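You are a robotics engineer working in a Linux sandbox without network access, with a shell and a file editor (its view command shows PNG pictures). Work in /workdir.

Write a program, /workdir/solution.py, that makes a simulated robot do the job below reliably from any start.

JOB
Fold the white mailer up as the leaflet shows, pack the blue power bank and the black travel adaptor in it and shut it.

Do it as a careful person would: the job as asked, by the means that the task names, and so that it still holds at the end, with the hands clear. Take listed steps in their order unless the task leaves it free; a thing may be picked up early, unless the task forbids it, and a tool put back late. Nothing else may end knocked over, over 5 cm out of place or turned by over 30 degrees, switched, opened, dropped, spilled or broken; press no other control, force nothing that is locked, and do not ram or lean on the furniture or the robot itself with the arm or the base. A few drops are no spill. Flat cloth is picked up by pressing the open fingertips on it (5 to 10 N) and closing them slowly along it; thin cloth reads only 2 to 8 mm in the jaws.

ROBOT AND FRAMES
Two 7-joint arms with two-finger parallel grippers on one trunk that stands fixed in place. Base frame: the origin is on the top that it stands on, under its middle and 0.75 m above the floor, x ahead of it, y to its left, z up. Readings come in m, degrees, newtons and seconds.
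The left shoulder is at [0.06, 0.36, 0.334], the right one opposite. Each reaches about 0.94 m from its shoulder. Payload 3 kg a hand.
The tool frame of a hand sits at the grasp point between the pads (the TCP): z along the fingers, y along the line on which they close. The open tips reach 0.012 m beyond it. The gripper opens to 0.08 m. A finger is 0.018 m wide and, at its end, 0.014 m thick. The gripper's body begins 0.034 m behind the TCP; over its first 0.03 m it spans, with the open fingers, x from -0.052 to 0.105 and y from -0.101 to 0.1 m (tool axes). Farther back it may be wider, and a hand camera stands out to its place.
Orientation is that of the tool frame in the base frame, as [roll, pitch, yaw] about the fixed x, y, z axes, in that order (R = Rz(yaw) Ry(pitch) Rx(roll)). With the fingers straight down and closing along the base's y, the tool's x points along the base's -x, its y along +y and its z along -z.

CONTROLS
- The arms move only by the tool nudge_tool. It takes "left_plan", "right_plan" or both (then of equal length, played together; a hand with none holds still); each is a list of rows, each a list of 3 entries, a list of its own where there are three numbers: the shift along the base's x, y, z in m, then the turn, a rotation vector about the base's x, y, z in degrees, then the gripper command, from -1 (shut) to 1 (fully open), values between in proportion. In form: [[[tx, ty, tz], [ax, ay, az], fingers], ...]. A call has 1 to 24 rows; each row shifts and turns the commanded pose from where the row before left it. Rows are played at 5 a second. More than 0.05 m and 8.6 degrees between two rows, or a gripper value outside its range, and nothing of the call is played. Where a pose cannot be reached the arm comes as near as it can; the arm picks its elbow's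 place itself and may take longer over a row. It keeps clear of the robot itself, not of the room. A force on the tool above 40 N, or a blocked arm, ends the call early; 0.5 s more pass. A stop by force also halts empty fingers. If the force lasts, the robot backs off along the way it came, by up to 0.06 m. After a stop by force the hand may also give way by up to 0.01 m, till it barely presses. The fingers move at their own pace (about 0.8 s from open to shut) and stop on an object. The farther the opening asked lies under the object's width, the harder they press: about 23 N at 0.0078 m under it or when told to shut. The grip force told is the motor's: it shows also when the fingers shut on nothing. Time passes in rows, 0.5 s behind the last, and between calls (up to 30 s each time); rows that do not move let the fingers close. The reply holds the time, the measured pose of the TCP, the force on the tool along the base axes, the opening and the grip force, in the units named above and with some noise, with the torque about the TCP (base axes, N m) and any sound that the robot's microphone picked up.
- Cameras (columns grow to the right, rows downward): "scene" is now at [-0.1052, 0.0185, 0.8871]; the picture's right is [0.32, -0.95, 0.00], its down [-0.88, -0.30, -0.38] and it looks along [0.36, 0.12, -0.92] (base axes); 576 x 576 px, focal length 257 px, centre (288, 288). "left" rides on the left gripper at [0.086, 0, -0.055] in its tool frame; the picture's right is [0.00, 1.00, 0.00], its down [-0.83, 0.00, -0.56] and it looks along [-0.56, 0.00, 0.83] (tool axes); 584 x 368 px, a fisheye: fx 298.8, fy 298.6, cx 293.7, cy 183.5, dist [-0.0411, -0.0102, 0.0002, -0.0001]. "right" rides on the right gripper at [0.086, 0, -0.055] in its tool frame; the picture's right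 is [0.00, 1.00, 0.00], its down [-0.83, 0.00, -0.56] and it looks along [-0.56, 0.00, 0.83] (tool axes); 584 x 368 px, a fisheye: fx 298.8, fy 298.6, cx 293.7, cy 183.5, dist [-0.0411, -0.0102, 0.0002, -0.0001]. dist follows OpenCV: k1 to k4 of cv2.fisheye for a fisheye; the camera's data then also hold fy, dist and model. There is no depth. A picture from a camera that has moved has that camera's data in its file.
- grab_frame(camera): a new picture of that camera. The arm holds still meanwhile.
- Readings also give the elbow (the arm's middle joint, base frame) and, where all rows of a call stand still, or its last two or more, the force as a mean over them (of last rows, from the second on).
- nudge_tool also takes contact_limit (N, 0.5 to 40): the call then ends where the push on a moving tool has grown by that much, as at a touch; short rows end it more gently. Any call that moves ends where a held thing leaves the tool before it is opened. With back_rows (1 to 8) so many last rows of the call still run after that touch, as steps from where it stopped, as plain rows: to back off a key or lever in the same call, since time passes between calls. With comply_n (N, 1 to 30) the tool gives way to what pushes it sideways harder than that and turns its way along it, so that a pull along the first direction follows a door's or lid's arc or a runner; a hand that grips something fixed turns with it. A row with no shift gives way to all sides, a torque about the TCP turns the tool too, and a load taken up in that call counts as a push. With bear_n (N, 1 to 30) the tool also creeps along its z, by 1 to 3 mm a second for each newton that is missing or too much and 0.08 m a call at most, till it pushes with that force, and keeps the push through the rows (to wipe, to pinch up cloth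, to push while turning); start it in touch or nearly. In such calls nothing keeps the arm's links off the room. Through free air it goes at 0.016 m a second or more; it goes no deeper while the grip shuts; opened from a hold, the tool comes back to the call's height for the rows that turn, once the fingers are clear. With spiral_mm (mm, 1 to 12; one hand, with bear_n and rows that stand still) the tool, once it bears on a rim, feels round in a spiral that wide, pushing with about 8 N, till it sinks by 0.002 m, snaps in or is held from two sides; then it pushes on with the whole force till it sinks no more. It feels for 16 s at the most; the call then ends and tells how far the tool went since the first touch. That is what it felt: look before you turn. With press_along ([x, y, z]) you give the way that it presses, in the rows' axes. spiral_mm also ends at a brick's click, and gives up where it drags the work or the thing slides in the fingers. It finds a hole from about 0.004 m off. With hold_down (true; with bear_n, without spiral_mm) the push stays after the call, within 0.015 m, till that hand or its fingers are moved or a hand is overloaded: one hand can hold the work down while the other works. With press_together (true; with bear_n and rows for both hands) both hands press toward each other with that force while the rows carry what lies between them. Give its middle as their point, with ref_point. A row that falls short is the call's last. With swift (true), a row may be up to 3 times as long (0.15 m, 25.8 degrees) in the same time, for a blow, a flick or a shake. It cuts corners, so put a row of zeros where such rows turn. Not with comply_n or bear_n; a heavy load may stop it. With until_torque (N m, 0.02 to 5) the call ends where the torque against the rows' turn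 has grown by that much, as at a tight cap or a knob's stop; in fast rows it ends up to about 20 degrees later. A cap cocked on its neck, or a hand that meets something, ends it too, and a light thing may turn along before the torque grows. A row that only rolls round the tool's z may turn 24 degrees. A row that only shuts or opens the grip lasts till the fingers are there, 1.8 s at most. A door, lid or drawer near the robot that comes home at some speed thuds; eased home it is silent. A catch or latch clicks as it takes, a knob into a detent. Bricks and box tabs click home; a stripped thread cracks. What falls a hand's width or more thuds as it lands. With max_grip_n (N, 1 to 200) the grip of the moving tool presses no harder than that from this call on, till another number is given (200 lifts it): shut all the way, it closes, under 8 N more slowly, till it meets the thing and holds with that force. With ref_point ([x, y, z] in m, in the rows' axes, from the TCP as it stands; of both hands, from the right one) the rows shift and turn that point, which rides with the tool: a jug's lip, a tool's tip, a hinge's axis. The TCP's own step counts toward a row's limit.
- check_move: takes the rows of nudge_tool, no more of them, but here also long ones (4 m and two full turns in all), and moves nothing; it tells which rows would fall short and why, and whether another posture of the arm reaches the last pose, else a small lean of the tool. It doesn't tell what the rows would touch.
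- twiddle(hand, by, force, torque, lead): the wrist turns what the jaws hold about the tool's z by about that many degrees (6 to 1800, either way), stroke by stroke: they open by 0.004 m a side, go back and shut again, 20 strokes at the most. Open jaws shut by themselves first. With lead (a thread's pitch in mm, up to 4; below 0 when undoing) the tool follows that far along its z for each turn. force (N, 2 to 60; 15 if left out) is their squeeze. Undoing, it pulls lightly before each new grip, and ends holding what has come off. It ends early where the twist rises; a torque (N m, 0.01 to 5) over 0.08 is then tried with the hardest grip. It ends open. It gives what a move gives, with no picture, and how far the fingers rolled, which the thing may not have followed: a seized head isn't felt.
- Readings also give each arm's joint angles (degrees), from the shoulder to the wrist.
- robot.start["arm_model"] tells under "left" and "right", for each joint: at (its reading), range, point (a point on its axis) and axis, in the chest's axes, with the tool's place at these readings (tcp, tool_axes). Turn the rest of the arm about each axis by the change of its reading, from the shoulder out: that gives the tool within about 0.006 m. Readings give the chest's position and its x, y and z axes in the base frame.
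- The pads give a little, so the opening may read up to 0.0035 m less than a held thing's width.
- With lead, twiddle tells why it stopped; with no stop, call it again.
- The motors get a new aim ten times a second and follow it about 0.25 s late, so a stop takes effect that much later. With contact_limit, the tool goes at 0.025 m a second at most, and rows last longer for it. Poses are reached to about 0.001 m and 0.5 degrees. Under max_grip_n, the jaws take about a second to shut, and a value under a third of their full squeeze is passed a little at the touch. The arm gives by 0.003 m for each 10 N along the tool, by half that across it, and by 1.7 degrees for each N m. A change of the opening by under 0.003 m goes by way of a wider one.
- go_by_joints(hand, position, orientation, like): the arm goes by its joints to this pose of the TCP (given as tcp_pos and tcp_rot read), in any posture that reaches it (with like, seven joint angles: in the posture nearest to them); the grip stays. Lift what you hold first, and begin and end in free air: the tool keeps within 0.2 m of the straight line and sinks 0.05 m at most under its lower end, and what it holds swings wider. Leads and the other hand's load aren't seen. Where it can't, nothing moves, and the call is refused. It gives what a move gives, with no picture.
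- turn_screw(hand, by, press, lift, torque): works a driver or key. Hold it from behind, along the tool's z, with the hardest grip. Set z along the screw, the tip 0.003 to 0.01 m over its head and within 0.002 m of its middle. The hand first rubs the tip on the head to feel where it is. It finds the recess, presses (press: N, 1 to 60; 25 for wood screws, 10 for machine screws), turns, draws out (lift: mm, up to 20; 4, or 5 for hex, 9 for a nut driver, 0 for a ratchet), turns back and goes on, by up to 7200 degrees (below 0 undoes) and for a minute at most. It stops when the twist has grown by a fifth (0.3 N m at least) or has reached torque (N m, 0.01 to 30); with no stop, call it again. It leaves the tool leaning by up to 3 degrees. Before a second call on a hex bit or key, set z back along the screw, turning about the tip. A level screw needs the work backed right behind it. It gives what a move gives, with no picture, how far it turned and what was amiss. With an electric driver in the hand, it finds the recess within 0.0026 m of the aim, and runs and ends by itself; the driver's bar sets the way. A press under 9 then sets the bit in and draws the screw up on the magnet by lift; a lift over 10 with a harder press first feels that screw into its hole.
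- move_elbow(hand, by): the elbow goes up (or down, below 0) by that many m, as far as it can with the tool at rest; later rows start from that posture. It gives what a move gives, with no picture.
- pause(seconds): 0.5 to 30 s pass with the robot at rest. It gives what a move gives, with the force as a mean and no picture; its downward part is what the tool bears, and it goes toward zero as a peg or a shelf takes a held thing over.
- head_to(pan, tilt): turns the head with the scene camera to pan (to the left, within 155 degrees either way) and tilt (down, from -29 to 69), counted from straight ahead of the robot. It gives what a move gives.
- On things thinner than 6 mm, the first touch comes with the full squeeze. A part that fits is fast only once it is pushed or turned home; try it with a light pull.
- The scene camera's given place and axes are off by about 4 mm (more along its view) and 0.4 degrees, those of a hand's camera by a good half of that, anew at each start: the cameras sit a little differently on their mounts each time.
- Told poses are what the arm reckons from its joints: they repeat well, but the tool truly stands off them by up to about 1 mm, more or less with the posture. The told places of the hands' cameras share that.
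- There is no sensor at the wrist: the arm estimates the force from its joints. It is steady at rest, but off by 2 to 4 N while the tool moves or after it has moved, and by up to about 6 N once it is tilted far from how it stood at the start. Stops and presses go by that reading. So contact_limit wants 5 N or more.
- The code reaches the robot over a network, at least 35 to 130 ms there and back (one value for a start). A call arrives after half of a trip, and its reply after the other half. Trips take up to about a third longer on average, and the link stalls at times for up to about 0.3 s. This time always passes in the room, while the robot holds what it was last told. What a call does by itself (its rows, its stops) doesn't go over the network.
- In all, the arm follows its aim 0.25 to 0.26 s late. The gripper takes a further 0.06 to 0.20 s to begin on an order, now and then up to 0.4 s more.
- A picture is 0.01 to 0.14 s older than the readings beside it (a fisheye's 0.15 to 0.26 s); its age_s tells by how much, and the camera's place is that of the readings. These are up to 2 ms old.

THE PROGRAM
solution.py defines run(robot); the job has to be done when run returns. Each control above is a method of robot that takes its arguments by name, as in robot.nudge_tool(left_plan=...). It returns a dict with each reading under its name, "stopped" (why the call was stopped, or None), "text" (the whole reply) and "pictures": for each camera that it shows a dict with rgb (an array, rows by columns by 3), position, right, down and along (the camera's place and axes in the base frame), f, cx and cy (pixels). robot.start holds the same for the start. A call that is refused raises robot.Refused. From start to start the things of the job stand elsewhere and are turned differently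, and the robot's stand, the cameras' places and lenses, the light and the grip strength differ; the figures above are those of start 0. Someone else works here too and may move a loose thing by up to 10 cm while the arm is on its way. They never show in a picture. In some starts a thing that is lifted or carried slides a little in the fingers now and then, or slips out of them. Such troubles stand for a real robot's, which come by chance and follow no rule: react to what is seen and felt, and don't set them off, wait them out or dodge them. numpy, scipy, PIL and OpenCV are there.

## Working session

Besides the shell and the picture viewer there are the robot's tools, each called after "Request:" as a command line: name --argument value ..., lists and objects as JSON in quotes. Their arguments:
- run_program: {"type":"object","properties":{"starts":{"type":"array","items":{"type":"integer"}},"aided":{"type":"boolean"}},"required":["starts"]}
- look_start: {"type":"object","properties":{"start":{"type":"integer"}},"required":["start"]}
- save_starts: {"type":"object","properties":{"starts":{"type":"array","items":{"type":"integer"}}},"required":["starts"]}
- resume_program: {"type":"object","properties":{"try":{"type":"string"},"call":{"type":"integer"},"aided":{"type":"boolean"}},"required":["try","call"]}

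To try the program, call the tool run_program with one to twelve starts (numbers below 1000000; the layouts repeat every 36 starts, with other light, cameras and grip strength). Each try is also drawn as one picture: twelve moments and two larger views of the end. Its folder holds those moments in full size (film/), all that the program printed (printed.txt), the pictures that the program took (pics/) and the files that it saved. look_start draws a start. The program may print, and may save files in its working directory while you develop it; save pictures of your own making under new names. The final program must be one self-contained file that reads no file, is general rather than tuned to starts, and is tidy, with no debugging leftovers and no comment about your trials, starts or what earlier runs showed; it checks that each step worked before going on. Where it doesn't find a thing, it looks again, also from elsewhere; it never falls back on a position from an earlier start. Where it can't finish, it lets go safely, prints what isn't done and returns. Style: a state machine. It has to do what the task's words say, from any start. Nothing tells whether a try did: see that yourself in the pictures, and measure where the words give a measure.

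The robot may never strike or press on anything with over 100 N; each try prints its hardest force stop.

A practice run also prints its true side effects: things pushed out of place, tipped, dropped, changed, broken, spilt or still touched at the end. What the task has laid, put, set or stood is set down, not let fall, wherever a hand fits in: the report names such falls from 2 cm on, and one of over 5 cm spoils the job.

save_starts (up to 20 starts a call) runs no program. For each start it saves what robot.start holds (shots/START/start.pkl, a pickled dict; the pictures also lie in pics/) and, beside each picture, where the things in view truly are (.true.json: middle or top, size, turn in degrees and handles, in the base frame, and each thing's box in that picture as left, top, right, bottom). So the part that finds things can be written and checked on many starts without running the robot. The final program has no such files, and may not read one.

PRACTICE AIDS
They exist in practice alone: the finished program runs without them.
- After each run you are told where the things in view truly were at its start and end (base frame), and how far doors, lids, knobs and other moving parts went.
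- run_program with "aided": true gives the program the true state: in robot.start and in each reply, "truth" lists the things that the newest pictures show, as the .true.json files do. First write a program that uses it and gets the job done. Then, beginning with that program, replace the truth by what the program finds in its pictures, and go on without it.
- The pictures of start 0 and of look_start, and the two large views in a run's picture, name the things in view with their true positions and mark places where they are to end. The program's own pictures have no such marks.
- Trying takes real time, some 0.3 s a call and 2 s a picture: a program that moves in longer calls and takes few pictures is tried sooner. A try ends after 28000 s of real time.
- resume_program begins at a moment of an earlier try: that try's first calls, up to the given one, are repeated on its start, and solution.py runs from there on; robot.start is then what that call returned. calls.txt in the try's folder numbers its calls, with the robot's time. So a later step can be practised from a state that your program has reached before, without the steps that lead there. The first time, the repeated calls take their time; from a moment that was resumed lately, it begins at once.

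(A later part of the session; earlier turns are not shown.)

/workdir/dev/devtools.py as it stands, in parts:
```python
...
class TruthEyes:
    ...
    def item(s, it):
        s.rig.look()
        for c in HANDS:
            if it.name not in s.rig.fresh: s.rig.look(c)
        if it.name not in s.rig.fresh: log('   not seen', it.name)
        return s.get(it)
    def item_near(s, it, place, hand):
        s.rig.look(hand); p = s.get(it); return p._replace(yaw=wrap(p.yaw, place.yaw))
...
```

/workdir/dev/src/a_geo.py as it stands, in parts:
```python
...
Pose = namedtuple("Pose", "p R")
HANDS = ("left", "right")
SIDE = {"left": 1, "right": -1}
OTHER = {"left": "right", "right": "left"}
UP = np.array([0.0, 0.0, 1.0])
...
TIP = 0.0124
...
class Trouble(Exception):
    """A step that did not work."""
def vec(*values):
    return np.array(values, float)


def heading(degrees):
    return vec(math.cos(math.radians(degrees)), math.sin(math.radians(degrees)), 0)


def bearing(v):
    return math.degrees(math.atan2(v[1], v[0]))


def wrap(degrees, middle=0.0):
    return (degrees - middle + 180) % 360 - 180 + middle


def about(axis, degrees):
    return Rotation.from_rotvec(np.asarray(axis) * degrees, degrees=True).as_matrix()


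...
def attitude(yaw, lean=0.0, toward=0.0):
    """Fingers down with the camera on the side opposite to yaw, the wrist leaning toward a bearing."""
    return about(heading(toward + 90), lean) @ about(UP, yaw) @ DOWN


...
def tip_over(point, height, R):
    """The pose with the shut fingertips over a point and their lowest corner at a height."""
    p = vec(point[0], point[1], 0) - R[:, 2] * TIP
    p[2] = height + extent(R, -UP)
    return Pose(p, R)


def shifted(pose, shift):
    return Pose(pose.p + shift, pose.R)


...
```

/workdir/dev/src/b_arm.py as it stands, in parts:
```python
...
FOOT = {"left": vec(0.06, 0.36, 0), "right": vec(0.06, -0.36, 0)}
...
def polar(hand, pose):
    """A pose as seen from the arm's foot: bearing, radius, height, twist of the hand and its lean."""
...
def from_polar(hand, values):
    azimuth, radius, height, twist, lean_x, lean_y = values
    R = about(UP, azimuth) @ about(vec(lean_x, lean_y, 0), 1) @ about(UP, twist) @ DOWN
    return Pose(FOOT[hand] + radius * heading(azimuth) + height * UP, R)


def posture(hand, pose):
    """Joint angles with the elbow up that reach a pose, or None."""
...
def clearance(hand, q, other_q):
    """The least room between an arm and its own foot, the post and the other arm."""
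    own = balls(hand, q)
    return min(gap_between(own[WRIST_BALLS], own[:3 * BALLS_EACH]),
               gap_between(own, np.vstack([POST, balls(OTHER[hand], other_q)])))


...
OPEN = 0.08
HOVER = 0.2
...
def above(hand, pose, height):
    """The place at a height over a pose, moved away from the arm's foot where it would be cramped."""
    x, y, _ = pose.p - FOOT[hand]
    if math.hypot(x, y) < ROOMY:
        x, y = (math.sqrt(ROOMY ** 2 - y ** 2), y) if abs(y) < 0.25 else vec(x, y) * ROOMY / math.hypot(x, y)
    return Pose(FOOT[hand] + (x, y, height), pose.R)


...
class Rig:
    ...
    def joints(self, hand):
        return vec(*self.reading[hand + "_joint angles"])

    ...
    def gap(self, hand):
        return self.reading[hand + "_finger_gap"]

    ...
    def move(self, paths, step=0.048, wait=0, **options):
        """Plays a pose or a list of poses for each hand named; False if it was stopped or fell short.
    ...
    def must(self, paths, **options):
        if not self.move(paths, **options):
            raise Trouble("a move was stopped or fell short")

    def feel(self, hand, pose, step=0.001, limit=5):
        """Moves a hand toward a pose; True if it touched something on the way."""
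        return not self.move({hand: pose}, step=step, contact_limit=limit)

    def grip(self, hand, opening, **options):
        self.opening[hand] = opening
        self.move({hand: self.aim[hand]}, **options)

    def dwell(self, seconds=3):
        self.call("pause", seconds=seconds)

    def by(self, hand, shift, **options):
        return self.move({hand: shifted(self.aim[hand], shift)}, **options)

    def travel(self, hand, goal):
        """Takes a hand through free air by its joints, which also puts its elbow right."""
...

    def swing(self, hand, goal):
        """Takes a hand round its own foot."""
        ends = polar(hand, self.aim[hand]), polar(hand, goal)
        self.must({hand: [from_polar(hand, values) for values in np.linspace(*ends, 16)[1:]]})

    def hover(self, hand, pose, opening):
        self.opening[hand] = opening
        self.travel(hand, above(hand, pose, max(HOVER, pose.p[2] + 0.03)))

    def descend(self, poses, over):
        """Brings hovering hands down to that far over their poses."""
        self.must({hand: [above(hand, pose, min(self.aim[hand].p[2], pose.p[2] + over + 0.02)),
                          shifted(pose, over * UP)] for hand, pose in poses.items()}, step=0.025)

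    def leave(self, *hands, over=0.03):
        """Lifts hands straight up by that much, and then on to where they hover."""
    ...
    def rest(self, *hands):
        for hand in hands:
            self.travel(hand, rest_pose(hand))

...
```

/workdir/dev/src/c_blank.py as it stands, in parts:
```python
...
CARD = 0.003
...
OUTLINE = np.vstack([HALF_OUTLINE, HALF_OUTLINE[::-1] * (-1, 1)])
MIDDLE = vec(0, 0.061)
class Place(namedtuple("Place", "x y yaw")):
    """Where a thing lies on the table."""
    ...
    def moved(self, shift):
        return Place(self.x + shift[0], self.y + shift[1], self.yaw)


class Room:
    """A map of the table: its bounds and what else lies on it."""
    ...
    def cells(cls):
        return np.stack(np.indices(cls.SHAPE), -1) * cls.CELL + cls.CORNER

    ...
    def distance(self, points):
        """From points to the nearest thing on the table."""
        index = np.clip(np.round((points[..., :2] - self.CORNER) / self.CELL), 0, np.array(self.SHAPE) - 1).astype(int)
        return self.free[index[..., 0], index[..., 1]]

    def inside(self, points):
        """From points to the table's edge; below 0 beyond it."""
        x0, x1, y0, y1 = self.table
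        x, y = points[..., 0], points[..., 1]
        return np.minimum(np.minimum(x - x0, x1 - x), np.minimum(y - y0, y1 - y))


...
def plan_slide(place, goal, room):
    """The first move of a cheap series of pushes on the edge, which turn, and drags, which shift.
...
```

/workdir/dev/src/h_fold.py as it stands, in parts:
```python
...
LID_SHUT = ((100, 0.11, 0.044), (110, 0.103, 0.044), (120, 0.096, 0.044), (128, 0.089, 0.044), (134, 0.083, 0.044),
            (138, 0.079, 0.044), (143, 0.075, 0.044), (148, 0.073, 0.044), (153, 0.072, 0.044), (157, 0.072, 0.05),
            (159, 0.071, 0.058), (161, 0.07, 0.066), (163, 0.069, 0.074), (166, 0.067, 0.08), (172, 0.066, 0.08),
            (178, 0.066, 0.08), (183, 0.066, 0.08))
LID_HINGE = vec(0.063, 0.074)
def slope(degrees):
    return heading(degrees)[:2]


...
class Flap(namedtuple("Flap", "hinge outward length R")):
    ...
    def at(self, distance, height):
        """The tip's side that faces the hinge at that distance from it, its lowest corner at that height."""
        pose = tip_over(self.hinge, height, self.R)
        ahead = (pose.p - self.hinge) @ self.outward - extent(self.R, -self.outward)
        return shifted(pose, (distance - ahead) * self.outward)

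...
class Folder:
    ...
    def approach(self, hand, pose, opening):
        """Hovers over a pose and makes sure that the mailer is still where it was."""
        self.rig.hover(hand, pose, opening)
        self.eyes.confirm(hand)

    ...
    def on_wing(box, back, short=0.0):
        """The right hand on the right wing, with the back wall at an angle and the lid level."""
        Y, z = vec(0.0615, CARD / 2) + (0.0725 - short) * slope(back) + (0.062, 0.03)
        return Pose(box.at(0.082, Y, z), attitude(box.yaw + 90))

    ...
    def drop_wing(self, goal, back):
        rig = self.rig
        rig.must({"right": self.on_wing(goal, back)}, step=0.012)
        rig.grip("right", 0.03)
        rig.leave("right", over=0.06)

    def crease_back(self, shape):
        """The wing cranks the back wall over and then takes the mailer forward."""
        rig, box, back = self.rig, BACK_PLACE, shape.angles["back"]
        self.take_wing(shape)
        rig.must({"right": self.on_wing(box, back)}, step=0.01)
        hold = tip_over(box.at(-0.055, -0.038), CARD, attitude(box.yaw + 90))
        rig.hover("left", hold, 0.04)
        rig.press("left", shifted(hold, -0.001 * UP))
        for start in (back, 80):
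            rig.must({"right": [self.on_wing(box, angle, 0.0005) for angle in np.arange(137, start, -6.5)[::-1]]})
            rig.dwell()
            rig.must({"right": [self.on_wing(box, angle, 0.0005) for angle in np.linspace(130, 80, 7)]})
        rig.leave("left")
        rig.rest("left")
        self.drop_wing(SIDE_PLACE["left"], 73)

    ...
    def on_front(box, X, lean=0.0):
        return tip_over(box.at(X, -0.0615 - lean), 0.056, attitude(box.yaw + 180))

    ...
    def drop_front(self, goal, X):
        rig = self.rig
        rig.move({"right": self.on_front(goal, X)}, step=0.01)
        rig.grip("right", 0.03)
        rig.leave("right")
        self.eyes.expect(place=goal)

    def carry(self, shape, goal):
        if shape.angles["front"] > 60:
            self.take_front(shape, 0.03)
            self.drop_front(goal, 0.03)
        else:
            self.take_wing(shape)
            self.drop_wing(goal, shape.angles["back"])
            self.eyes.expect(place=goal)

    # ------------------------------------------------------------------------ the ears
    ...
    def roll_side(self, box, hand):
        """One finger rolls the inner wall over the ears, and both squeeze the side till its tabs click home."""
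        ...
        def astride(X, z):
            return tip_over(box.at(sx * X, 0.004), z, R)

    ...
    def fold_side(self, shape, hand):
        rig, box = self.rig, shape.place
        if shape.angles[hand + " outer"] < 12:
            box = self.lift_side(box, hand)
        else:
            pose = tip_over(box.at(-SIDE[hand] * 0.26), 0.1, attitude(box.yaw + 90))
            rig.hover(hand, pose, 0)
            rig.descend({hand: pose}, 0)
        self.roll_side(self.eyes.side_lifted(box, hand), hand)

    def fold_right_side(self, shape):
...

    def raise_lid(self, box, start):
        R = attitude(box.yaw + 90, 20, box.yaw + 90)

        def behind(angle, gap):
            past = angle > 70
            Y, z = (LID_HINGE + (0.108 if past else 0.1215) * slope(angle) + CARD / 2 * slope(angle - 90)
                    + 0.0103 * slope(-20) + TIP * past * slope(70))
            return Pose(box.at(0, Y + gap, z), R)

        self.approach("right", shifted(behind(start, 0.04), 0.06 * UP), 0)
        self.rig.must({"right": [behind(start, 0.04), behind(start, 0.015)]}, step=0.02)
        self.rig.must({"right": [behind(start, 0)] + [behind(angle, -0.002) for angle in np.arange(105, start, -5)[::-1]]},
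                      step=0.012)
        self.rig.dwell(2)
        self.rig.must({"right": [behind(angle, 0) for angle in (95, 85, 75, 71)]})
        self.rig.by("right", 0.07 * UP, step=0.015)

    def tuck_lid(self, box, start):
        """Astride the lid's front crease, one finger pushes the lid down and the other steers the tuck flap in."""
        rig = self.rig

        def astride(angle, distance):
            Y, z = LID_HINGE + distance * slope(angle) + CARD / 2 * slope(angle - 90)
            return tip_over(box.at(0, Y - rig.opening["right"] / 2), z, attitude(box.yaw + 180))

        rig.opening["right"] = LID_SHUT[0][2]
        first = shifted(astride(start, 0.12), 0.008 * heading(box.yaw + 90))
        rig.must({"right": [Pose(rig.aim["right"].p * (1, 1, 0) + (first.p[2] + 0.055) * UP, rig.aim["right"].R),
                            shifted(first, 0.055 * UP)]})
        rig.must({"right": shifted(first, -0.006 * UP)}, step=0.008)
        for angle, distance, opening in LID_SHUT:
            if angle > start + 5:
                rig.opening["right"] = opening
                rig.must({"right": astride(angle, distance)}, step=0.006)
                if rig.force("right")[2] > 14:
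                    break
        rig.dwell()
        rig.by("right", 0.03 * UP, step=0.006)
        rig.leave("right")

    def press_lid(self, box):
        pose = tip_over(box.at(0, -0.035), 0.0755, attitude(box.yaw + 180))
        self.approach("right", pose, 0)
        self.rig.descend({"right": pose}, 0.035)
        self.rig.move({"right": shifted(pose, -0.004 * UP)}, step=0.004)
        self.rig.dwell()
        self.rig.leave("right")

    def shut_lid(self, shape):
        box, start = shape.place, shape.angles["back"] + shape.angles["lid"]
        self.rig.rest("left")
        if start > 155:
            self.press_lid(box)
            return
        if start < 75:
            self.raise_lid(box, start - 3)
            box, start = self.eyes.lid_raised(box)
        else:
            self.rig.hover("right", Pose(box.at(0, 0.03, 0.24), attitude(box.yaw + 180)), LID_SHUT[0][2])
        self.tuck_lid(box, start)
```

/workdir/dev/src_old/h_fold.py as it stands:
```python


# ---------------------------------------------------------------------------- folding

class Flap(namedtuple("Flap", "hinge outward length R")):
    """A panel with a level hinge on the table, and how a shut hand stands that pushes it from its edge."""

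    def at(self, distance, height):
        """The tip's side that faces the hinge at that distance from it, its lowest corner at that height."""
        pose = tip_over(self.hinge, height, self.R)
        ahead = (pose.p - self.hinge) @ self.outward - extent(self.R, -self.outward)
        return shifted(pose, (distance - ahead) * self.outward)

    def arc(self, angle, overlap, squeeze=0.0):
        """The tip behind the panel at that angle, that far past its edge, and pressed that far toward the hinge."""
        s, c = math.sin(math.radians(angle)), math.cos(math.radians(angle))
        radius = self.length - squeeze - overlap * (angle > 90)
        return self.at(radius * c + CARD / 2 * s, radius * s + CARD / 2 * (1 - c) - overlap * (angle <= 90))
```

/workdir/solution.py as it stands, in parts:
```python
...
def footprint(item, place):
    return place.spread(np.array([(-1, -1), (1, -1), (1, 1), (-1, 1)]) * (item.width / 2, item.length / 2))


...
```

```bash
cd /workdir; sed -n 270,345p runs/066_start9/calls.txt | cut -c1-150; sed -n '/def reach/,/def rest/p;/def swing/,/def /p' dev/src_old/b_arm.py; sed -n 1,30p dev/steps.py | cut -c1-220
```

```text
270 511.1 s go_by_joints
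271 511.1 s grab_frame
272 511.2 s grab_frame
273 513.7 s go_by_joints
274 515.3 s nudge_tool
275 516.2 s nudge_tool
276 517.5 s nudge_tool
277 518.5 s nudge_tool
278 521.9 s nudge_tool
279 523.1 s nudge_tool
280 523.1 s grab_frame
281 525.2 s go_by_joints
282 527.5 s nudge_tool
283 529.5 s nudge_tool
284 530.5 s nudge_tool
285 533.2 s nudge_tool
286 534.2 s nudge_tool
287 535.6 s nudge_tool
288 537.0 s nudge_tool
289 538.5 s nudge_tool
290 540.1 s nudge_tool
291 541.9 s nudge_tool
292 543.0 s nudge_tool
293 544.2 s nudge_tool
294 547.4 s nudge_tool
295 550.4 s nudge_tool
296 555.1 s nudge_tool
297 560.1 s nudge_tool
298 561.4 s nudge_tool
299 562.7 s nudge_tool
300 563.9 s nudge_tool
301 565.2 s nudge_tool
302 568.8 s nudge_tool
303 570.1 s nudge_tool
304 571.3 s nudge_tool
305 572.5 s nudge_tool
306 573.5 s nudge_tool
307 576.2 s nudge_tool
308 577.8 s nudge_tool
309 579.0 s nudge_tool
310 580.0 s nudge_tool
311 580.8 s nudge_tool
312 582.4 s nudge_tool
313 584.3 s nudge_tool
314 585.7 s nudge_tool
315 587.6 s nudge_tool
316 589.3 s nudge_tool
317 591.3 s nudge_tool
318 592.1 s nudge_tool
319 593.4 s nudge_tool
320 595.0 s nudge_tool
321 597.0 s go_by_joints
322 599.2 s nudge_tool
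323 600.1 s nudge_tool
324 601.5 s nudge_tool
325 603.9 s go_by_joints
326 604.0 s grab_frame
327 605.1 s head_to
328 605.1 s grab_frame
329 605.2 s grab_frame
330 605.3 s grab_frame
331 605.4 s grab_frame
332 605.4 s grab_frame
333 608.4 s nudge_tool
334 608.5 s grab_frame
335 609.5 s nudge_tool
336 610.9 s nudge_tool
337 612.5 s nudge_tool
338 613.9 s nudge_tool
339 613.9 s grab_frame
340 614.9 s nudge_tool
341 618.7 s nudge_tool
342 620.5 s nudge_tool
343 620.5 s grab_frame
344 624.1 s nudge_tool
345 627.0 s nudge_tool
    def swing(self, goals):
        """Takes hands through free air, each round its own foot, and puts their elbows right."""
        ends = {hand: (polar(hand, self.aim[hand]), polar(hand, goal)) for hand, goal in goals.items()}
        for count in range(1, 60):
            paths = {hand: [from_polar(hand, values) for values in np.linspace(a, b, count + 1)[1:]]
                     for hand, (a, b) in ends.items()}
            if len(next(iter(self.spaced(paths, 0.048).values()))) == count:
                break
        arrived = self.move(paths)
        for hand, goal in goals.items():
            q = posture(hand, goal)
            if q is not None and (not arrived or np.abs(q - self.joints(hand)).max() > 35):
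                try:
                    reply = self.call("go_by_joints", hand=hand, position=goal.p.tolist(), like=q.tolist(),
                                      orientation=Rotation.from_matrix(goal.R).as_euler("xyz", degrees=True).tolist())
                    self.aim[hand] = self.pose(hand) if reply["stopped"] else goal
                except self.robot.Refused:
                    pass
            if np.linalg.norm(self.pose(hand).p - goal.p) > 0.01:
                raise Trouble("the %s hand did not get to its place" % hand)

    def reach(self, hand, pose, opening, slow=0.004):
    def reach(self, hand, pose, opening, slow=0.004):
        """Comes down on a pose from above, the last bit slowly."""
        self.opening[hand] = opening
        self.swing({hand: shifted(pose, 0.07 * UP)})
        self.must({hand: shifted(pose, slow * UP)}, step=0.022)
        return self.move({hand: pose}, step=0.003)

    def rest(self, *hands):
def on_lid(box, beta, lam, s, d, X, short=0.0):
    b, l = math.radians(beta), math.radians(lam)
    Y = 0.0615 + (0.0725 - short) * math.cos(b) + s * math.cos(l) - d * math.sin(l)
    z = 0.0015 + (0.0725 - short) * math.sin(b) + s * math.sin(l) + d * math.cos(l)
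    return box.at(X, Y, z)
def crank(rig, box):
    def pin(box, beta, short=0.0005): return Pose(on_lid(box, beta, 0, 0.062, 0.030, 0.082, short), attitude(box.yaw + 90))
    for first in (0, 80):
        rig.must({'right': [pin(box, b) for b in np.arange(first + 7, 137.5, 6.5)] + [pin(box, 137)]}, wait=1); rig.say('deep')
        rig.call('pause', seconds=4)
        rig.must({'right': [pin(box, b) for b in np.linspace(130, 80, 7)]})
    rig.by('left', 0.03 * UP, step=0.015); rig.by('left', 0.2 * UP); rig.say('up')
    rig.rest('left')
    rig.must({'right': pin(Place(0.305, -0.035, -90), 73, 0)}, step=0.012); rig.say('slid', 'r')
    rig.grip('right', 0.03); rig.by('right', 0.1 * UP); rig.rest('right'); rig.look(); rig.say('look', '')
def first_lift(flap, top=45, bias=0.003):
    return [flap.arc(a, 0.0005, bias) for a in np.linspace(0, top, 10)]
def second_lift(flap, top, bias=0.002):
    return [flap.arc(a, 0.011, bias) for a in [16, 16, 22, 28, 34, 40, 47, 54, 62, 70] + list(range(80, top + 1, 10))]
def front_wall(rig):
    box = fine_box(rig); log(box); hand, other = 'right', 'left'
    flap = Flap(box.at(0.025, -0.0615), heading(box.yaw - 90), 0.0725, attitude(box.yaw + 180)); L = flap.length
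    hold = tip_over(box.at(-0.115, 0.042), CARD, attitude(box.yaw - 90, 4, box.yaw - 90))
    rig.opening.update(left=0.07, right=0)
    rig.swing({hand: flap.at(L + 0.004, 0.1), other: shifted(hold, 0.1 * UP)}); rig.say('over', 'lrq')
    rig.must({hand: flap.at(L + 0.004, 0.006), other: shifted(hold, 0.004 * UP)}, step=0.02)
    rig.must({other: shifted(hold, -0.007 * UP)}, step=0.002); rig.say('hold', other[0])
    rig.must({hand: [flap.at(L + 0.004, -0.0005), flap.at(L - 0.004, -0.0005)]}, step=0.003); rig.say('pushed')
    rig.must({hand: first_lift(flap, 45, 0.004)}); rig.say('lift', hand[0])
    rig.must({hand: [flap.arc(45, 0.001, -0.005), flap.at(L + 0.004, 0.55 * L), flap.arc(16, 0.011, -0.006)]}, step=0.012); rig.say('rest', hand[0])
```

```bash
cd /workdir; cat runs/066_start9/log.txt | cut -c1-200 | head -70; cat runs/066_start9/pics/389_left.json; python3 -c "
import json
t=json.load(open('shots/0/pics/000_scene.true.json'))
print(type(t)); 
for x in (t if isinstance(t,list) else t['things'])[:5]: print(x)
"
```

```text
Place(x=np.float64(0.29735418067189506), y=np.float64(0.07799663044528171), yaw=-89.02452160845999)
[6] pinched t=518 | r [236,17,68] F[1,-1,1] g3 q[61,12,3,152,-3,15,-24] | box 297,78,-89 B=88 F=90 L=-80 lbe=88 lfe=86 lw=86 rbe=90 rfe=90 ri=98 ro=90 rt=82 rw=88
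[7] carried t=522 | r [253,-120,68] F[1,0,-1] g3 q[50,2,1,172,0,6,-39] | box 315,-61,-90 B=88 F=90 L=-80 lbe=88 lfe=86 lw=86 rbe=90 rfe=90 ri=98 ro=90 rt=82 rw=88
[8] pressed t=523 | r [254,-120,68] F[-1,1,7] g3 | box 315,-61,-90 B=88 F=90 L=-80 lbe=88 lfe=86 lw=86 rbe=90 rfe=90 ri=98 ro=90 rt=82 rw=88
Place(x=np.float64(0.3154), y=np.float64(-0.06060000000000001), yaw=-89.64528521409947)
[11] over t=528 | l [313,201,15] F[0,0,0] g0 q[34,17,-2,170,-3,-6,-49] | box 315,-61,-90 B=88 F=90 lbe=88 lfe=86 rbe=90 rfe=90 ri=98 ro=90 rt=82 rw=88
z0 0.00010000000000000113 [-0.3  2.4  7.6]
[0.3133 0.201  0.0135] [0.6 0.7 0.6]
   [14] nudge_tool stopped in row 11 (left hand): the force on the tool changed by as much as was asked; the commanded pose now l 
[15] touched t=534 | l [313,193,13] F[1,4,0] g0 | r [253,-120,68] F[2,-4,6] g3 | box 314,-60,-90 B=88 F=90 lbe=88 lfe=86 rbe=90 rfe=90 ri=98 ro=90 rt=82 rw=88
err 0.00044548996575513605
[16] pushed t=536 | l [313,193,14] F[2,8,-1] g0 | r [253,-120,68] F[0,-7,9] g3 | box 314,-61,-90 B=88 F=90 lbe=88 lfe=86 rbe=90 rfe=90 ri=98 ro=90 rt=82 rw=88
[17] up t=537 | l [314,191,26] F[2,8,0] g0 | box 314,-61,-90 B=88 F=91 lbe=88 lfe=86 li=3 lo=3 lt=3 rbe=90 rfe=90 ri=98 ro=90 rt=82 rw=88
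[18] leaned t=538 | l [316,189,25] F[2,9,0] g0 q[30,14,3,160,-2,21,-48] | box 314,-62,-90 B=88 F=91 lbe=88 lfe=86 li=5 lt=5 rbe=90 rfe=90 ri=98 ro=90 rt=82 rw=88
cA [-0.009  -0.0145  0.0124] cB [-0.0085  0.0138  0.0062]
[19] handed t=540 | l [318,189,24] F[2,7,2] g0 | box 314,-62,-90 B=88 F=91 lbe=88 lfe=86 li=5 lt=5 rbe=90 rfe=90 ri=98 ro=90 rt=82 rw=88
[20] upright t=542 | l [316,190,20] F[1,8,2] g0 q[32,16,0,168,-6,-4,-52] | box 314,-62,-90 B=88 F=91 lbe=88 lfe=86 li=5 lt=5 rbe=90 rfe=90 ri=98 ro=90 rt=82 rw=88
[21] 10,15 t=543 | l [315,182,53] F[2,5,0] g0 | box 315,-62,-90 B=88 F=91 lbe=88 lfe=86 li=11 lo=7 lt=12 rbe=90 rfe=90 ri=98 ro=90 rt=82 rw=88
[22] 19,26 t=544 | l [315,164,85] F[-2,5,0] g0 | box 315,-61,-90 B=88 F=91 lbe=88 lfe=86 li=14 lo=16 lt=18 rbe=90 rfe=90 ri=98 ro=90 rt=82 rw=88
[24] held t=550 | l [315,88,142] F[1,3,1] g0 | box 315,-61,-90 B=88 F=90 lbe=88 lfe=88 li=11 lo=55 lt=24 lw=86 rbe=90 rfe=90 ri=98 ro=90 rt=82
[25] rest t=555 | l [317,204,54] F[0,0,1] g0 q[15,6,11,171,-20,3,45] | box 316,-60,-90 B=88 F=90 lbe=88 lfe=86 lo=22 lt=9 rbe=90 rfe=90 ri=98 ro=90 rt=82 rw=88
[26] 75,46 t=560 | l [320,36,140] F[1,2,-1] g0 | box 316,-61,-90 B=88 F=90 lbe=89 lfe=89 li=7 lo=84 lt=18 lw=86 rbe=90 rfe=90 ri=98 ro=90 rt=82
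[31] down t=569 | l [320,19,77] F[0,1,2] g65 | r [254,-120,68] F[1,-2,6] g3 | box 316,-61,-90 B=88 F=90 lbe=90 lfe=90 li=11 lo=90 lt=94 lw=86 rbe=90 rfe=90 ri=98 ro=90 rt=82
   [34] nudge_tool stopped in row 3 (right hand): the force on the tool passed its limit at 40 N (the readings are from after the 
[36] deep t=576 | l [320,11,46] F[1,-1,3] g48 | r [254,-120,67] F[0,-2,7] g3 | box 316,-61,-90 B=88 F=90 lbe=90 lfe=90 li=40 lo=89 lt=98 lw=86 rbe=90 rfe=90 ri=98 ro=90 rt=82
[37] op 0.0400 X 0.0755 z 0.0330 grip1 t=578 | l [320,15,46] F[0,-1,1] g44 | r [254,-119,67] F[1,0,5] g3 | box 315,-60,-90 B=88 F=90 lbe=90 lfe=90 li=43 lo=90 lt=99 lw=86 rbe=90 rfe=90 ri=98 ro=90 rt=
   [38] nudge_tool stopped in row 2 (left hand): the held thing left the tool; the commanded pose is now the measured one 
[40] op 0.0320 X 0.0795 z 0.0330 grip1 t=581 | l [320,18,46] F[-1,-2,0] g32 | r [254,-120,67] F[1,0,6] g3 | box 315,-60,-90 B=88 F=90 lbe=90 lfe=90 li=52 lo=90 lt=99 lw=86 rbe=90 rfe=90 ri=98 ro=90 rt
[41] op 0.0240 X 0.0835 z 0.0320 grip2 t=582 | l [320,22,45] F[0,-2,-1] g24 | r [254,-119,67] F[1,0,7] g3 | box 315,-60,-90 B=88 F=90 lbe=90 lfe=90 li=62 lo=90 lt=99 lw=86 rbe=90 rfe=90 ri=98 ro=90 rt
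[42] op 0.0200 X 0.0850 z 0.0335 grip9 t=584 | l [320,24,46] F[1,1,-1] g21 | r [254,-120,67] F[0,-1,6] g3 | box 315,-61,-90 B=88 F=90 lbe=90 lfe=90 li=72 lo=89 lt=92 lw=86 rbe=90 rfe=90 ri=98 ro=90 rt
[43] op 0.0160 X 0.0870 z 0.0355 grip14 t=586 | l [320,26,48] F[-1,-1,-3] g18 | r [254,-120,68] F[1,0,8] g3 | box 315,-60,-90 B=88 F=90 lbe=90 lfe=90 li=83 lo=89 lt=84 lw=86 rbe=90 rfe=90 ri=98 ro=90 
[44] op 0.0120 X 0.0885 z 0.0375 grip13 t=588 | l [320,28,49] F[1,1,-2] g14 | r [254,-120,68] F[0,0,6] g3 | box 316,-60,-90 tilt(1, 0.003) B=88 F=90 lbe=90 lfe=90 li=100 lo=90 lt=73 lw=86 rbe=90 rfe=9
[45] op 0.0085 X 0.0895 z 0.0390 grip6 t=589 | l [320,29,50] F[1,4,-4] g10 | r [254,-120,67] F[0,-2,6] g3 | box 316,-60,-90 tilt(1, 0.003) B=87 F=90 lbe=90 lfe=90 li=104 lo=90 lt=76 lw=86 rbe=90 rfe=9
   [46] nudge_tool  heard: click, click
[46] op 0.0140 X 0.0895 z 0.0390 grip0 t=591 | l [321,29,49] F[1,1,1] g14 | r [254,-120,67] F[0,0,4] g3 | box 316,-61,-90 B=87 F=90 lbe=90 lfe=90 li=99 lo=90 lt=80 lw=86 rbe=90 rfe=90 ri=97 ro=90 rt=8
[48] open t=593 | l [320,28,46] F[1,1,0] g30 | r [254,-120,67] F[1,1,2] g3 | box 316,-61,-90 B=87 F=90 lbe=90 lfe=90 li=99 lo=90 lt=80 lw=86 rbe=90 rfe=90 ri=97 ro=90 rt=82
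[55] end t=604 | l [420,360,260] F[0,1,0] g30 | r [420,-360,261] F[1,1,0] g24 | box 280,-1,-90 lbe=90 lo=90 lt=80 lw=86 rbe=90 ri=97 ro=90 rt=82 rw=88
[67] picked 0.050 t=614 | l [181,719,74] F[-1,1,-1] g49 q[-39,9,-28,159,18,14,-12] | box 280,-1,-90 B=87 L=-79 T=92 rbe=90 rfe=90 ri=97 ro=90 rt=82 rw=88
Place(x=np.float64(0.27977524681130445), y=np.float64(-0.001038490370255312), yaw=-89.89257487095503)
[71] over t=620 | l [284,-31,124] F[0,1,0] g49 q[30,8,29,147,-8,27,66] | box 280,-1,-90 B=87 F=90 L=-79 li=99 lo=90 lt=80 rbe=90 rfe=90 ri=97 ro=90 rt=82 rw=88
[73] in t=624 | l [284,-31,51] F[0,1,0] g49 | box 280,-1,-90 B=87 F=90 L=-79 lbe=90 lfe=90 li=99 lo=90 lt=80 rbe=90 rfe=90 ri=97 ro=90 rt=82
   [74] nudge_tool stopped in row 10 (left hand): the force on the tool changed by as much as was asked; the commanded pose now l 
[75] low t=628 | l [284,-32,43] F[1,1,1] g49 | box 279,-2,-90 B=87 F=90 L=-79 lbe=90 lfe=90 li=99 lo=90 lt=80 rbe=90 rfe=90 ri=97 ro=90 rt=82
{'name': 'black travel adaptor', 'centre': [0.285, -0.032, 0.016], 'size': [0.05, 0.056, 0.026], 'yaw': -90.0, 'tilt': 0, 'foot_top_z': [0.003, 0.029]}
   [90] nudge_tool stopped in row 5 (left hand): the force on the tool changed by as much as was asked; the commanded pose now li 
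[102] picked 0.054 t=664 | l [180,721,70] F[1,1,-2] g54 q[-71,9,0,159,0,13,-181] | box 279,-2,-90 B=87 L=-79 T=92 rbe=90 rfe=90 ri=97 ro=90 rt=82 rw=88
Place(x=np.float64(0.27917507161688415), y=np.float64(-0.0018840033992024129), yaw=-89.39734377348424)
[107] over t=673 | l [282,24,120] F[0,0,-2] g54 q[47,1,9,156,0,23,57] | box 279,-2,-90 B=87 F=90 L=-79 lbe=90 li=99 lo=90 lt=80 lw=86 rbe=90 ri=97 ro=90 rt=82
[109] in t=677 | l [283,24,51] F[-1,0,-1] g54 | box 279,-2,-90 B=87 F=90 lbe=90 lfe=90 li=99 lo=90 lt=80 rbe=90 rfe=90 ri=97 ro=90 rt=82
   [110] nudge_tool stopped in row 10 (left hand): the force on the tool changed by as much as was asked; the commanded pose now l 
[110] low t=679 | l [283,24,43] F[0,0,-1] g54 | box 279,-2,-90 B=87 F=90 lbe=90 lfe=90 li=99 lo=90 lt=80 rbe=90 rfe=90 ri=97 ro=90 rt=82
{'name': 'blue power bank', 'centre': [0.283, 0.024, 0.014], 'size': [0.054, 0.1, 0.022], 'yaw': -89.0, 'tilt': 0, 'foot_top_z': [0.003, 0.025]}
Place(x=np.float64(0.2793333333333334), y=np.float64(-0.001666666666666668), yaw=-89.69360837772929)
[116] packed t=686 | l [419,360,260] F[0,0,0] g60 | r [420,-360,260] F[1,0,0] g24 | box 279,-2,-90 lbe=90 lo=90 lt=80 lw=86 rbe=90 ro=90 rt=82 rw=88
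[119] behind t=691 | r [487,0,72] F[0,1,2] g0 q[32,33,5,112,12,53,28] | box 279,-2,-90 B=87 L=-79 T=92 lbe=90 li=99 lt=80 lw=86 rbe=90 rt=82 rw=88
[120] pressed t=692 | r [473,0,77] F[2,0,0] g0 | box 279,-2,-90 B=87 L=-79 T=92 lbe=90 li=99 lt=80 lw=86 rbe=90 ri=97 rt=82 rw=88
[121] lam 15 t=693 | r [467,0,101] F[2,-2,1] g0 | box 279,-2,-90 B=87 L=-71 T=92 lbe=90 li=99 lt=80 lw=86 rbe=90 ri=97 rt=82 rw=88
[122] lam 25 t=694 | r [460,-1,121] F[2,0,0] g0 | box 278,-2,-90 B=87 L=-61 T=92 lbe=90 li=99 lt=80 lw=86 rbe=90 ri=97 rt=82 rw=88
[123] lam 35 t=695 | r [450,0,140] F[2,0,-1] g0 | box 277,-2,-90 B=87 L=-52 T=92 lbe=90 li=99 lt=80 lw=86 rbe=90 ri=97 rt=82 rw=88
[124] lam 45 t=696 | r [437,0,156] F[0,-1,-1] g0 | box 275,-2,-90 B=87 L=-43 T=92 lbe=90 li=99 lt=80 lw=86 rbe=90 ri=97 rt=82 rw=88
[125] lam 55 t=697 | r [421,-1,170] F[1,-1,-1] g0 | box 274,-2,-90 B=87 L=-33 T=92 lbe=90 li=99 lt=80 lw=86 rbe=90 ri=97 rt=82 rw=88
[126] lam 65 t=698 | r [402,0,181] F[2,1,0] g0 | box 274,-2,-90 B=87 L=-23 T=92 lbe=90 li=99 lo=90 lt=80 lw=86 rbe=90 ri=97 rt=82 rw=88
[127] lam 75 t=699 | r [384,-1,187] F[2,0,0] g0 | box 274,-2,-90 B=87 L=-13 T=92 lbe=90 li=99 lo=90 lt=80 lw=86 rbe=90 ri=97 rt=82 rw=88
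[128] lam 85 t=700 | r [365,-1,191] F[2,0,-1] g0 | box 274,-2,-90 B=87 L=-3 T=92 lbe=90 li=99 lo=90 lt=80 lw=86 rbe=90 ri=97 rt=82 rw=88
[129] lam 95 t=701 | r [346,-1,190] F[2,0,0] g0 | box 274,-2,-90 B=87 L=7 T=92 lbe=90 li=99 lo=90 lt=80 lw=86 rbe=90 ri=97 rt=82 rw=88
[130] lam 105 t=702 | r [328,-1,188] F[1,0,1] g0 | box 274,-2,-90 B=87 L=17 T=92 lbe=90 li=99 lo=90 lt=80 lw=86 rbe=90 ri=97 rt=82 rw=88
[131] held t=706 | r [328,-1,188] F[2,0,1] g0 q[37,3,11,137,17,55,36] | box 274,-2,-90 B=87 L=17 T=92 lbe=90 li=99 lo=90 lt=80 lw=86 rbe=90 ri=97 rt=82 rw=88
[134] free t=708 | r [392,-1,234] F[1,0,-1] g0 | box 274,-2,-90 B=87 L=-5 T=92 lbe=90 li=99 lo=90 lt=80 lw=86 rbe=90 ri=97 rt=82 rw=88
Place(x=np.float64(0.27432638876655324), y=np.float64(-0.0018844912305238312), yaw=-90.32147520837798)
[135] over t=711 | r [322,-2,245] F[2,0,0] g80 q[40,-11,14,145,3,46,-39] | box 274,-2,-90 B=87 L=-5 T=92 lbe=90 li=99 lo=90 lt=80 lw=86 rbe=90 ri=97 rt=82 rw=88
{"position": [0.3337, 0.3602, 0.3139], "right": [0.0028, 1.0, 0.0033], "down": [0.8273, -0.0041, 0.5617], "along": [0.5617, 0.0012, -0.8273], "f": 298.8, "cx": 293.7, "cy": 183.5, "fy": 298.6, "dist": [-0.0411, -0.0102, 0.0002, -0.0001], "model": "fisheye", "age_s": 0.224}<class 'dict'>
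{'name': 'white mailer', 'centre': [0.229, 0.227, 0.002], 'size': [0.186, 0.123, 0.003], 'yaw': 122.0, 'tilt': 0, 'foot_top_z': [0.0, 0.003], 'box': [235, 264, 290, 304]}
{'name': 'blue power bank', 'centre': [0.151, -0.184, 0.011], 'size': [0.054, 0.1, 0.022], 'yaw': -51.0, 'tilt': 0, 'foot_top_z': [0.0, 0.022], 'box': [353, 321, 381, 354]}
{'name': 'white mailer inside', 'top': [0.225, 0.225, 0.003], 'size': [0.142, 0.096], 'yaw': 122.0}
{'name': 'black travel adaptor', 'centre': [0.314, 0.6, 0.013], 'size': [0.05, 0.056, 0.026], 'yaw': -57.0, 'tilt': 0, 'foot_top_z': [0.0, 0.026], 'box': [175, 229, 190, 245]}
{'name': 'white mailer right front ear', 'centre': [0.249, 0.378, 0.002], 'handles': [[0.234, 0.394, 0.002]], 'moves': 'turns', 'axis': [0.85, 0.53, 0.0], 'pivot': [0.265, 0.356, 0.002], 'now': -0.0, 'shut_open': [90.0, 0.0], 'box': [225, 258, 236, 275]}
```

```bash
cd /workdir/dev/src; python3 - <<'E'
import re
s=open('b_arm.py').read()
s=s.replace('''    def swing(self, hand, goal):
        """Takes a hand round its own foot."""''','''    def passage(self, hand, goal):
        """The least room that an arm has on its way to a pose."""
        q = posture(hand, goal)
        way = [] if q is None else np.linspace(self.joints(hand), q, 9)[1:]
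        return min((clearance(hand, step, self.joints(OTHER[hand])) for step in way), default=-1.0)

    def spread(self, goals):
        """Takes both hands to their poses, first the one that has more room."""
        for hand in sorted(goals, key=lambda name: -self.passage(name, goals[name])):
            if self.passage(hand, goals[hand]) < 0.005:
                self.rest(hand)
            self.travel(hand, goals[hand])

    def swing(self, hand, goal):
        """Takes a hand round its own foot."""''')
s=s.replace('''        self.opening[hand] = opening
        self.travel(hand, above(hand, pose, max(HOVER, pose.p[2] + 0.03)))
''','''        if abs(self.gap(hand) - opening) > 0.002:
            self.grip(hand, opening, max_grip_n=200)
        self.travel(hand, above(hand, pose, max(HOVER, pose.p[2] + 0.03)))
''') if False else s
open('b_arm.py','w').write(s)

s=open('h_fold.py').read()
s=s.replace('''        rig.must({"right": self.on_wing(goal, back)}, step=0.012)
        rig.grip("right", 0.03)
        rig.leave("right", over=0.06)
''','''        rig.must({"right": self.on_wing(goal, back)}, step=0.012)
        self.eyes.expect(goal)
        rig.grip("right", 0.03)
        rig.leave("right", over=0.06)
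''')
s=s.replace('''        rig.must({"right": self.on_wing(box, back)}, step=0.01)
        hold =''','''        rig.must({"right": self.on_wing(box, back)}, step=0.01)
        self.eyes.expect(box)
        hold =''')
s=s.replace('''        rig.move({"right": self.on_front(goal, X)}, step=0.01)
        rig.grip("right", 0.03)
        rig.leave("right")
        self.eyes.expect(place=goal)
''','''        rig.move({"right": self.on_front(goal, X)}, step=0.01)
        self.eyes.expect(goal)
        rig.grip("right", 0.03)
        rig.leave("right")
''')
s=s.replace('''            self.drop_wing(goal, shape.angles["back"])
            self.eyes.expect(place=goal)
''','''            self.drop_wing(goal, shape.angles["back"])
''')
s=s.replace('''        self.roll_side(self.eyes.side_lifted(box, hand), hand)
''','''        self.eyes.expect(box)
        seen = self.eyes.glance(hand)
        if seen.angles[hand + " outer"] < 12:
            raise Trouble("the side did not stay up")
        self.roll_side(seen.place, hand)
''')
i=s.index('    def raise_lid(self')
j=s.index('    def tuck_lid(self')
s=s[:i]+'''    def raise_lid(self, box, start):
        rig, R = self.rig, attitude(box.yaw + 90, 20, box.yaw + 90)

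        def behind(angle, gap):
            past = angle > 70
            Y, z = (LID_HINGE + (0.108 if past else 0.1215) * slope(angle) + CARD / 2 * slope(angle - 90)
                    + 0.0103 * slope(-20) + TIP * past * slope(70))
            return Pose(box.at(0, Y + gap, z), R)

        self.approach("right", shifted(behind(start, 0.04), 0.06 * UP), 0)
        rig.must({"right": [behind(start, 0.04), behind(start, 0.015)]}, step=0.02)
        rig.must({"right": [behind(start, 0)] + [behind(angle, -0.002) for angle in np.arange(105, start, -5)[::-1]]},
                 step=0.012)
        rig.dwell(2)
        rig.must({"right": [behind(angle, 0) for angle in (95, 85, 75, 71)]})
        rig.by("right", 0.1 * UP, step=0.015)

'''+s[j:]
s=s.replace('''        rig.opening["right"] = LID_SHUT[0][2]
        first = shifted(astride(start, 0.12), 0.008 * heading(box.yaw + 90))
        rig.must({"right": [Pose(rig.aim["right"].p * (1, 1, 0) + (first.p[2] + 0.055) * UP, rig.aim["right"].R),
                            shifted(first, 0.055 * UP)]})
        rig.must({"right": shifted(first, -0.006 * UP)}, step=0.008)
''','''        rig.opening["right"] = LID_SHUT[0][2]
        first = shifted(astride(start, 0.12), 0.008 * heading(box.yaw + 90))
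        self.approach("right", shifted(first, 0.055 * UP), LID_SHUT[0][2])
        rig.must({"right": shifted(first, 0.055 * UP)}, wait=3)
        rig.must({"right": shifted(first, -0.006 * UP)}, step=0.008)
''')
i=s.index('    def shut_lid(self')
s=s[:i]+'''    def work_lid(self, shape):
        """Does the next thing that the lid needs."""
        start = shape.angles["back"] + shape.angles["lid"]
        self.rig.rest("left")
        if start < 75:
            self.raise_lid(shape.place, start - 3)
        elif start < 155:
            self.tuck_lid(shape.place, start)
        else:
            self.press_lid(shape.place)
'''
open('h_fold.py','w').write(s)
E
cat > f_items.py <<'E'


# ---------------------------------------------------------------------------- handling the two items

Grasp = namedtuple("Grasp", "hand R across")
ASIDE = 0.42  # An item that far to the side is clear of the folding.


def in_the_way(item, place):
    return (footprint(item, place)[:, 1] * np.sign(place.y)).min() < (0.345 if place.y > 0 else 0.315)


class Handler:
    """Picks the items up and sets them down."""

    def __init__(self, rig, eyes):
        self.rig, self.eyes = rig, eyes

    def grasps(self, item, place, leans):
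        """The grasps on two flat sides that the arms reach with ease, the most upright first."""
        options = []
        for hand in HANDS:
            radius = np.linalg.norm(place.at() - FOOT[hand])
            for turn in (90, 270) if item.length > 0.06 else (0, 90, 180, 270):
                across = item.width if turn % 180 else item.length
                for skew in (0, -15, 15):
                    for lean in leans:
                        yaw = place.yaw + turn + skew
                        if radius < 0.75:
                            options.append((lean + 1.5 * abs(skew) + 25 * (radius > 0.45) + 100 * across,
                                            Grasp(hand, attitude(yaw, lean, yaw), across)))
        for _, grasp in sorted(options, key=lambda option: option[0]):
            pose = tip_over(place.at(), 0.004, grasp.R)
            if all(self.rig.ease(grasp.hand, shifted(pose, rise * UP)) > 0.3 for rise in (0, 0.08)):
                yield grasp

    def parking(self, item, grasp):
        """The pose that sets an item down at the side of the table, where an upright hand gets it again; or None."""
        room, hand = self.eyes.room_for(item), grasp.hand
        spots = Room.cells()[::2, ::2].reshape(-1, 2)
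        radius = np.linalg.norm(spots - FOOT[hand][:2], axis=1)
        margin = np.minimum(room.distance(spots) - 0.02, room.inside(spots))
        cost = np.abs(radius - 0.36) + 4 * np.maximum(0.09 - margin, 0)
        usable = np.flatnonzero((margin > 0.055) & (radius > 0.32) & (radius < 0.6) & (spots[:, 0] > 0.1)
                                & (spots[:, 1] * SIDE[hand] > ASIDE))
        lean = math.degrees(math.acos(min(1, -grasp.R[2, 2])))
        for spot in spots[usable[np.argsort(cost[usable])[:20]]]:
            outward = bearing(spot - FOOT[hand][:2])
            for yaw in (outward, 90 * SIDE[hand], 0, -40 * SIDE[hand]):
                pose = tip_over(spot, 0.004, attitude(yaw, lean, yaw))
                if self.rig.ease(hand, pose) > 0.3:
                    return pose
        return None

    def draw_out(self, item, place):
        """Drags an item that no grasp reaches away from the nearer arm's foot, by a fingertip on its top."""
        rig = self.rig
        nearer = min(HANDS, key=lambda name: np.linalg.norm(place.at() - FOOT[name]))
        outward = bearing(place.at() - FOOT[nearer])
        way = 0.07 * heading(outward * 0.4)
        for hand in (nearer, OTHER[nearer]):
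            for lean in (25, 35, 45):
                for toward in (outward, outward * 0.7, outward * 0.4, 0):
                    start = tip_over(place.at(), item.height, attitude(toward, lean, toward))
                    if all(rig.ease(hand, shifted(start, shift)) > 0.3 for shift in (0, way, 0.08 * UP)):
                        rig.rest(OTHER[hand])
                        rig.hover(hand, start, 0)
                        rig.descend({hand: start}, 0.004)
                        rig.by(hand, -0.0065 * UP, step=0.0015)
                        rig.by(hand, way, step=0.005)
                        rig.leave(hand)
                        self.eyes.item_near(item, place.moved(way), hand)
                        return
        raise Trouble("the %s is out of reach" % item.name)

    def holds(self, grasp):
        return abs(self.rig.gap(grasp.hand) - grasp.across + 0.001) < 0.006

    def pick(self, item, place, grasp, height):
        """Grips an item with the fingertips at a height and lifts it a little."""
        rig, hand = self.rig, grasp.hand
        over = tip_over(place.at(), item.height + 0.06, grasp.R)
        rig.rest(OTHER[hand])
        rig.hover(hand, over, OPEN)
        rig.descend({hand: over}, 0)
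        seen = self.eyes.item_near(item, place, hand)
        if np.linalg.norm(seen.at() - place.at()) > 0.02 or abs(seen.yaw - place.yaw) > 12:
            raise Trouble("the %s lies elsewhere now" % item.name)
        R = about(UP, seen.yaw - place.yaw) @ grasp.R
        rig.must({hand: tip_over(seen.at(), item.height + 0.01, R)}, step=0.025)
        if rig.feel(hand, tip_over(seen.at(), height, R), step=0.004, limit=8):
            raise Trouble("a finger came down on the %s" % item.name)
        rig.grip(hand, 0, max_grip_n=200)
        if not (self.holds(grasp) and rig.by(hand, 0.02 * UP, step=0.01) and self.holds(grasp)):
            self.set_down(grasp, tip_over(seen.at(), height, R))
            raise Trouble("the fingers did not get the %s" % item.name)

    def carry(self, item, grasp, goal, low):
        """Takes an item round the arm's foot, low and over the table, so that a slip does no harm."""
        rig, room, hand = self.rig, self.eyes.room_for(item), grasp.hand
        way = np.linspace(polar(hand, rig.aim[hand]), polar(hand, goal), 21)
        for values in way[1:-1]:
            while values[1] > 0.245 and room.inside(FOOT[hand] + values[1] * heading(values[0])) < 0.045:
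                values[1] -= 0.005
            values[5] = max(values[5], 170 * (0.31 - values[1]))
        near_things = room.distance(np.array([from_polar(hand, values).p for values in way])) < 0.08
        way[:, 2] = low + TIP + np.where(np.convolve(near_things, np.ones(3), "same") > 0, 0.09, 0.02)
        rig.must({hand: [from_polar(hand, values) for values in way]}, step=0.025)
        if not self.holds(grasp):
            self.eyes.forget(item)
            raise Trouble("the %s slipped out of the fingers" % item.name)

    def set_down(self, grasp, pose):
        rig, hand = self.rig, grasp.hand
        rig.move({hand: shifted(pose, 0.015 * UP)}, step=0.015)
        rig.feel(hand, shifted(pose, -0.001 * UP), step=0.003, limit=7)
        rig.grip(hand, OPEN)
        rig.leave(hand, over=0.04)

    def park(self, item, grasp, height):
        """Sets down at the side what the hand holds."""
        pose = shifted(self.parking(item, grasp), (height - 0.004) * UP)
        self.carry(item, grasp, pose, height)
        self.set_down(grasp, pose)
        self.eyes.item_near(item, Place(*pose.p[:2], bearing(pose.R[:, 1])), grasp.hand)

    def put_aside(self, item):
        place = self.eyes.item(item)
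        grasp = next((grasp for grasp in self.grasps(item, place, (0, 14, 28, 40)) if self.parking(item, grasp)), None)
        if grasp is None:
            self.draw_out(item, place)
        else:
            self.pick(item, place, grasp, 0.004)
            self.park(item, grasp, 0.004)

    def pack(self, item, box, X):
        """Lowers an item into the mailer till the hand's body meets the rim, a finger's width over the bottom."""
        rig, place, height = self.rig, self.eyes.item(item), 0.012
        grasp = next(self.grasps(item, place, (0,)), None)
        if grasp is None:
            self.put_aside(item)
            return
        hand, R = grasp.hand, attitude(box.yaw + 90)
        self.pick(item, place, grasp, height)
        beside = tip_over(box.at(-SIDE[hand] * 0.16, 0.01), 0.09 + height, R)
        self.carry(item, grasp, beside, height)
        rig.must({hand: [beside, tip_over(box.at(X, 0.004), 0.09 + height, R)]}, step=0.025)
        if not self.holds(grasp):
            self.eyes.forget(item)
            raise Trouble("the %s slipped out of the fingers" % item.name)
        if rig.feel(hand, tip_over(box.at(X, 0.004), 0.038, R), step=0.008, limit=8) and rig.pose(hand).p[2] > 0.075:
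            rig.must({hand: [tip_over(box.at(X, 0.004), 0.09 + height, R), beside]}, step=0.02)
            self.park(item, grasp, height)
            raise Trouble("the %s met the rim" % item.name)
        rig.feel(hand, tip_over(box.at(X, 0.004), 0.028, R))
        rig.grip(hand, grasp.across + 0.006)
        rig.dwell(1)
        rig.leave(hand, over=0.06)
        self.eyes.forget(item)
E
cat > g_slide.py <<'E'


# ---------------------------------------------------------------------------- sliding the flat blank

DRAG_SPOTS = np.array([(X, Y) for X in np.arange(-0.2, 0.21, 0.025) for Y in np.arange(-0.105, 0.29, 0.025)
                       if cv2.pointPolygonTest(OUTLINE.astype(np.float32), (X, Y), True) > 0.02])


class Slider:
    """Shifts and turns the blank on the table with a shut hand."""

    def __init__(self, rig, eyes):
        self.rig, self.eyes = rig, eyes

    def come_down(self, hand, pose):
        rig = self.rig
        rig.rest(OTHER[hand])
        rig.hover(hand, pose, 0)
        rig.descend({hand: pose}, 0.004)

    def push(self, hand, path, way_in):
        rig = self.rig
        ends = (path[0], path[len(path) // 2], path[-1])
        turn = wrap(bearing(path[-1] - path[-2]) - bearing(path[2] - path[1])) if len(path) > 3 else 0

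        def poses(yaw, points):
            return [tip_over(point, 0.0008, attitude(yaw + turn * share))
                    for point, share in zip(points, np.linspace(0, 1, len(points)))]

        def comfort(yaw):
            return min(rig.ease(hand, pose) for pose in poses(yaw, ends)) - abs(wrap(yaw)) / 1000

        way = poses(max((way_in + quarter for quarter in (0, 90, 180, 270)), key=comfort), path)
        self.come_down(hand, way[0])
        rig.move({hand: way[0]}, step=0.002)
        rig.move({hand: way}, step=0.009)
        away = path[-2] - path[-1]
        rig.by(hand, np.r_[0.004 * away / np.linalg.norm(away), 0.003])
        rig.leave(hand)

    def drag_pose(self, spots, shift):
        """The first of the spots that a hand, on a corner of its fingertip, can take along the shift."""
        best = (-math.inf, None, None)
        for rank, spot in enumerate(spots):
            for hand in sorted(HANDS, key=lambda name: -(spot[1] + shift[1] / 2) * SIDE[name]):
                outward = bearing(spot + shift / 2 - FOOT[hand])
                for toward in (outward / 2, 0, outward):
                    pose = tip_over(spot, CARD, attitude(toward + 30 * SIDE[hand], 22, toward))
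                    ease = min(self.rig.ease(hand, place) for place in (pose, shifted(pose, shift), above(hand, pose, HOVER)))
                    best = max(best, (min(ease, 0.5) - 0.01 * rank, hand, pose), key=lambda option: option[0])
                    if ease >= 0.5:
                        return hand, pose
        if best[0] < 0:
            raise Trouble("no hand reaches the mailer")
        return best[1:]

    def drag(self, place, shift):
        """Drags from a spot in line with the blank's middle, so that it turns little."""
        rig, room = self.rig, self.eyes.room
        shift = vec(shift[0], shift[1], 0)
        shift *= min(1.1, 0.16 / np.linalg.norm(shift))
        spots = place.spread(DRAG_SPOTS)
        arm = spots - place.spread(MIDDLE)
        aside = np.abs(arm[:, 0] * shift[1] - arm[:, 1] * shift[0]) / np.linalg.norm(shift)
        usable = np.all([(room.inside(points) > 0.02) & (points[:, 0] > 0.125) for points in (spots, spots + shift[:2])], 0)
        order = np.argsort(3 * aside + np.linalg.norm(arm, axis=1) + 10 * ~usable)[:12]
        hand, pose = self.drag_pose([np.r_[spot, 0] for spot in spots[order]], shift)
        self.come_down(hand, pose)
        if rig.move({hand: shifted(pose, -0.003 * UP)}, step=0.0015):
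            rig.by(hand, shift, step=0.005)
        rig.leave(hand)
        self.eyes.expect(place.moved(shift))

    def slide(self, place, goal):
        """One push or drag that takes the blank toward its goal."""
        hand, path, way_in = plan_slide(place, goal, self.eyes.room_for(None))
        if hand:
            self.push(hand, path, way_in)
        else:
            self.drag(place, path)
E
git -C /workdir status 2>/dev/null | head -1; grep -n "drag\|1.25" /workdir/dev/x[3-9].py /workdir/dev/steps*.py | head
```

```text
(no output)
```

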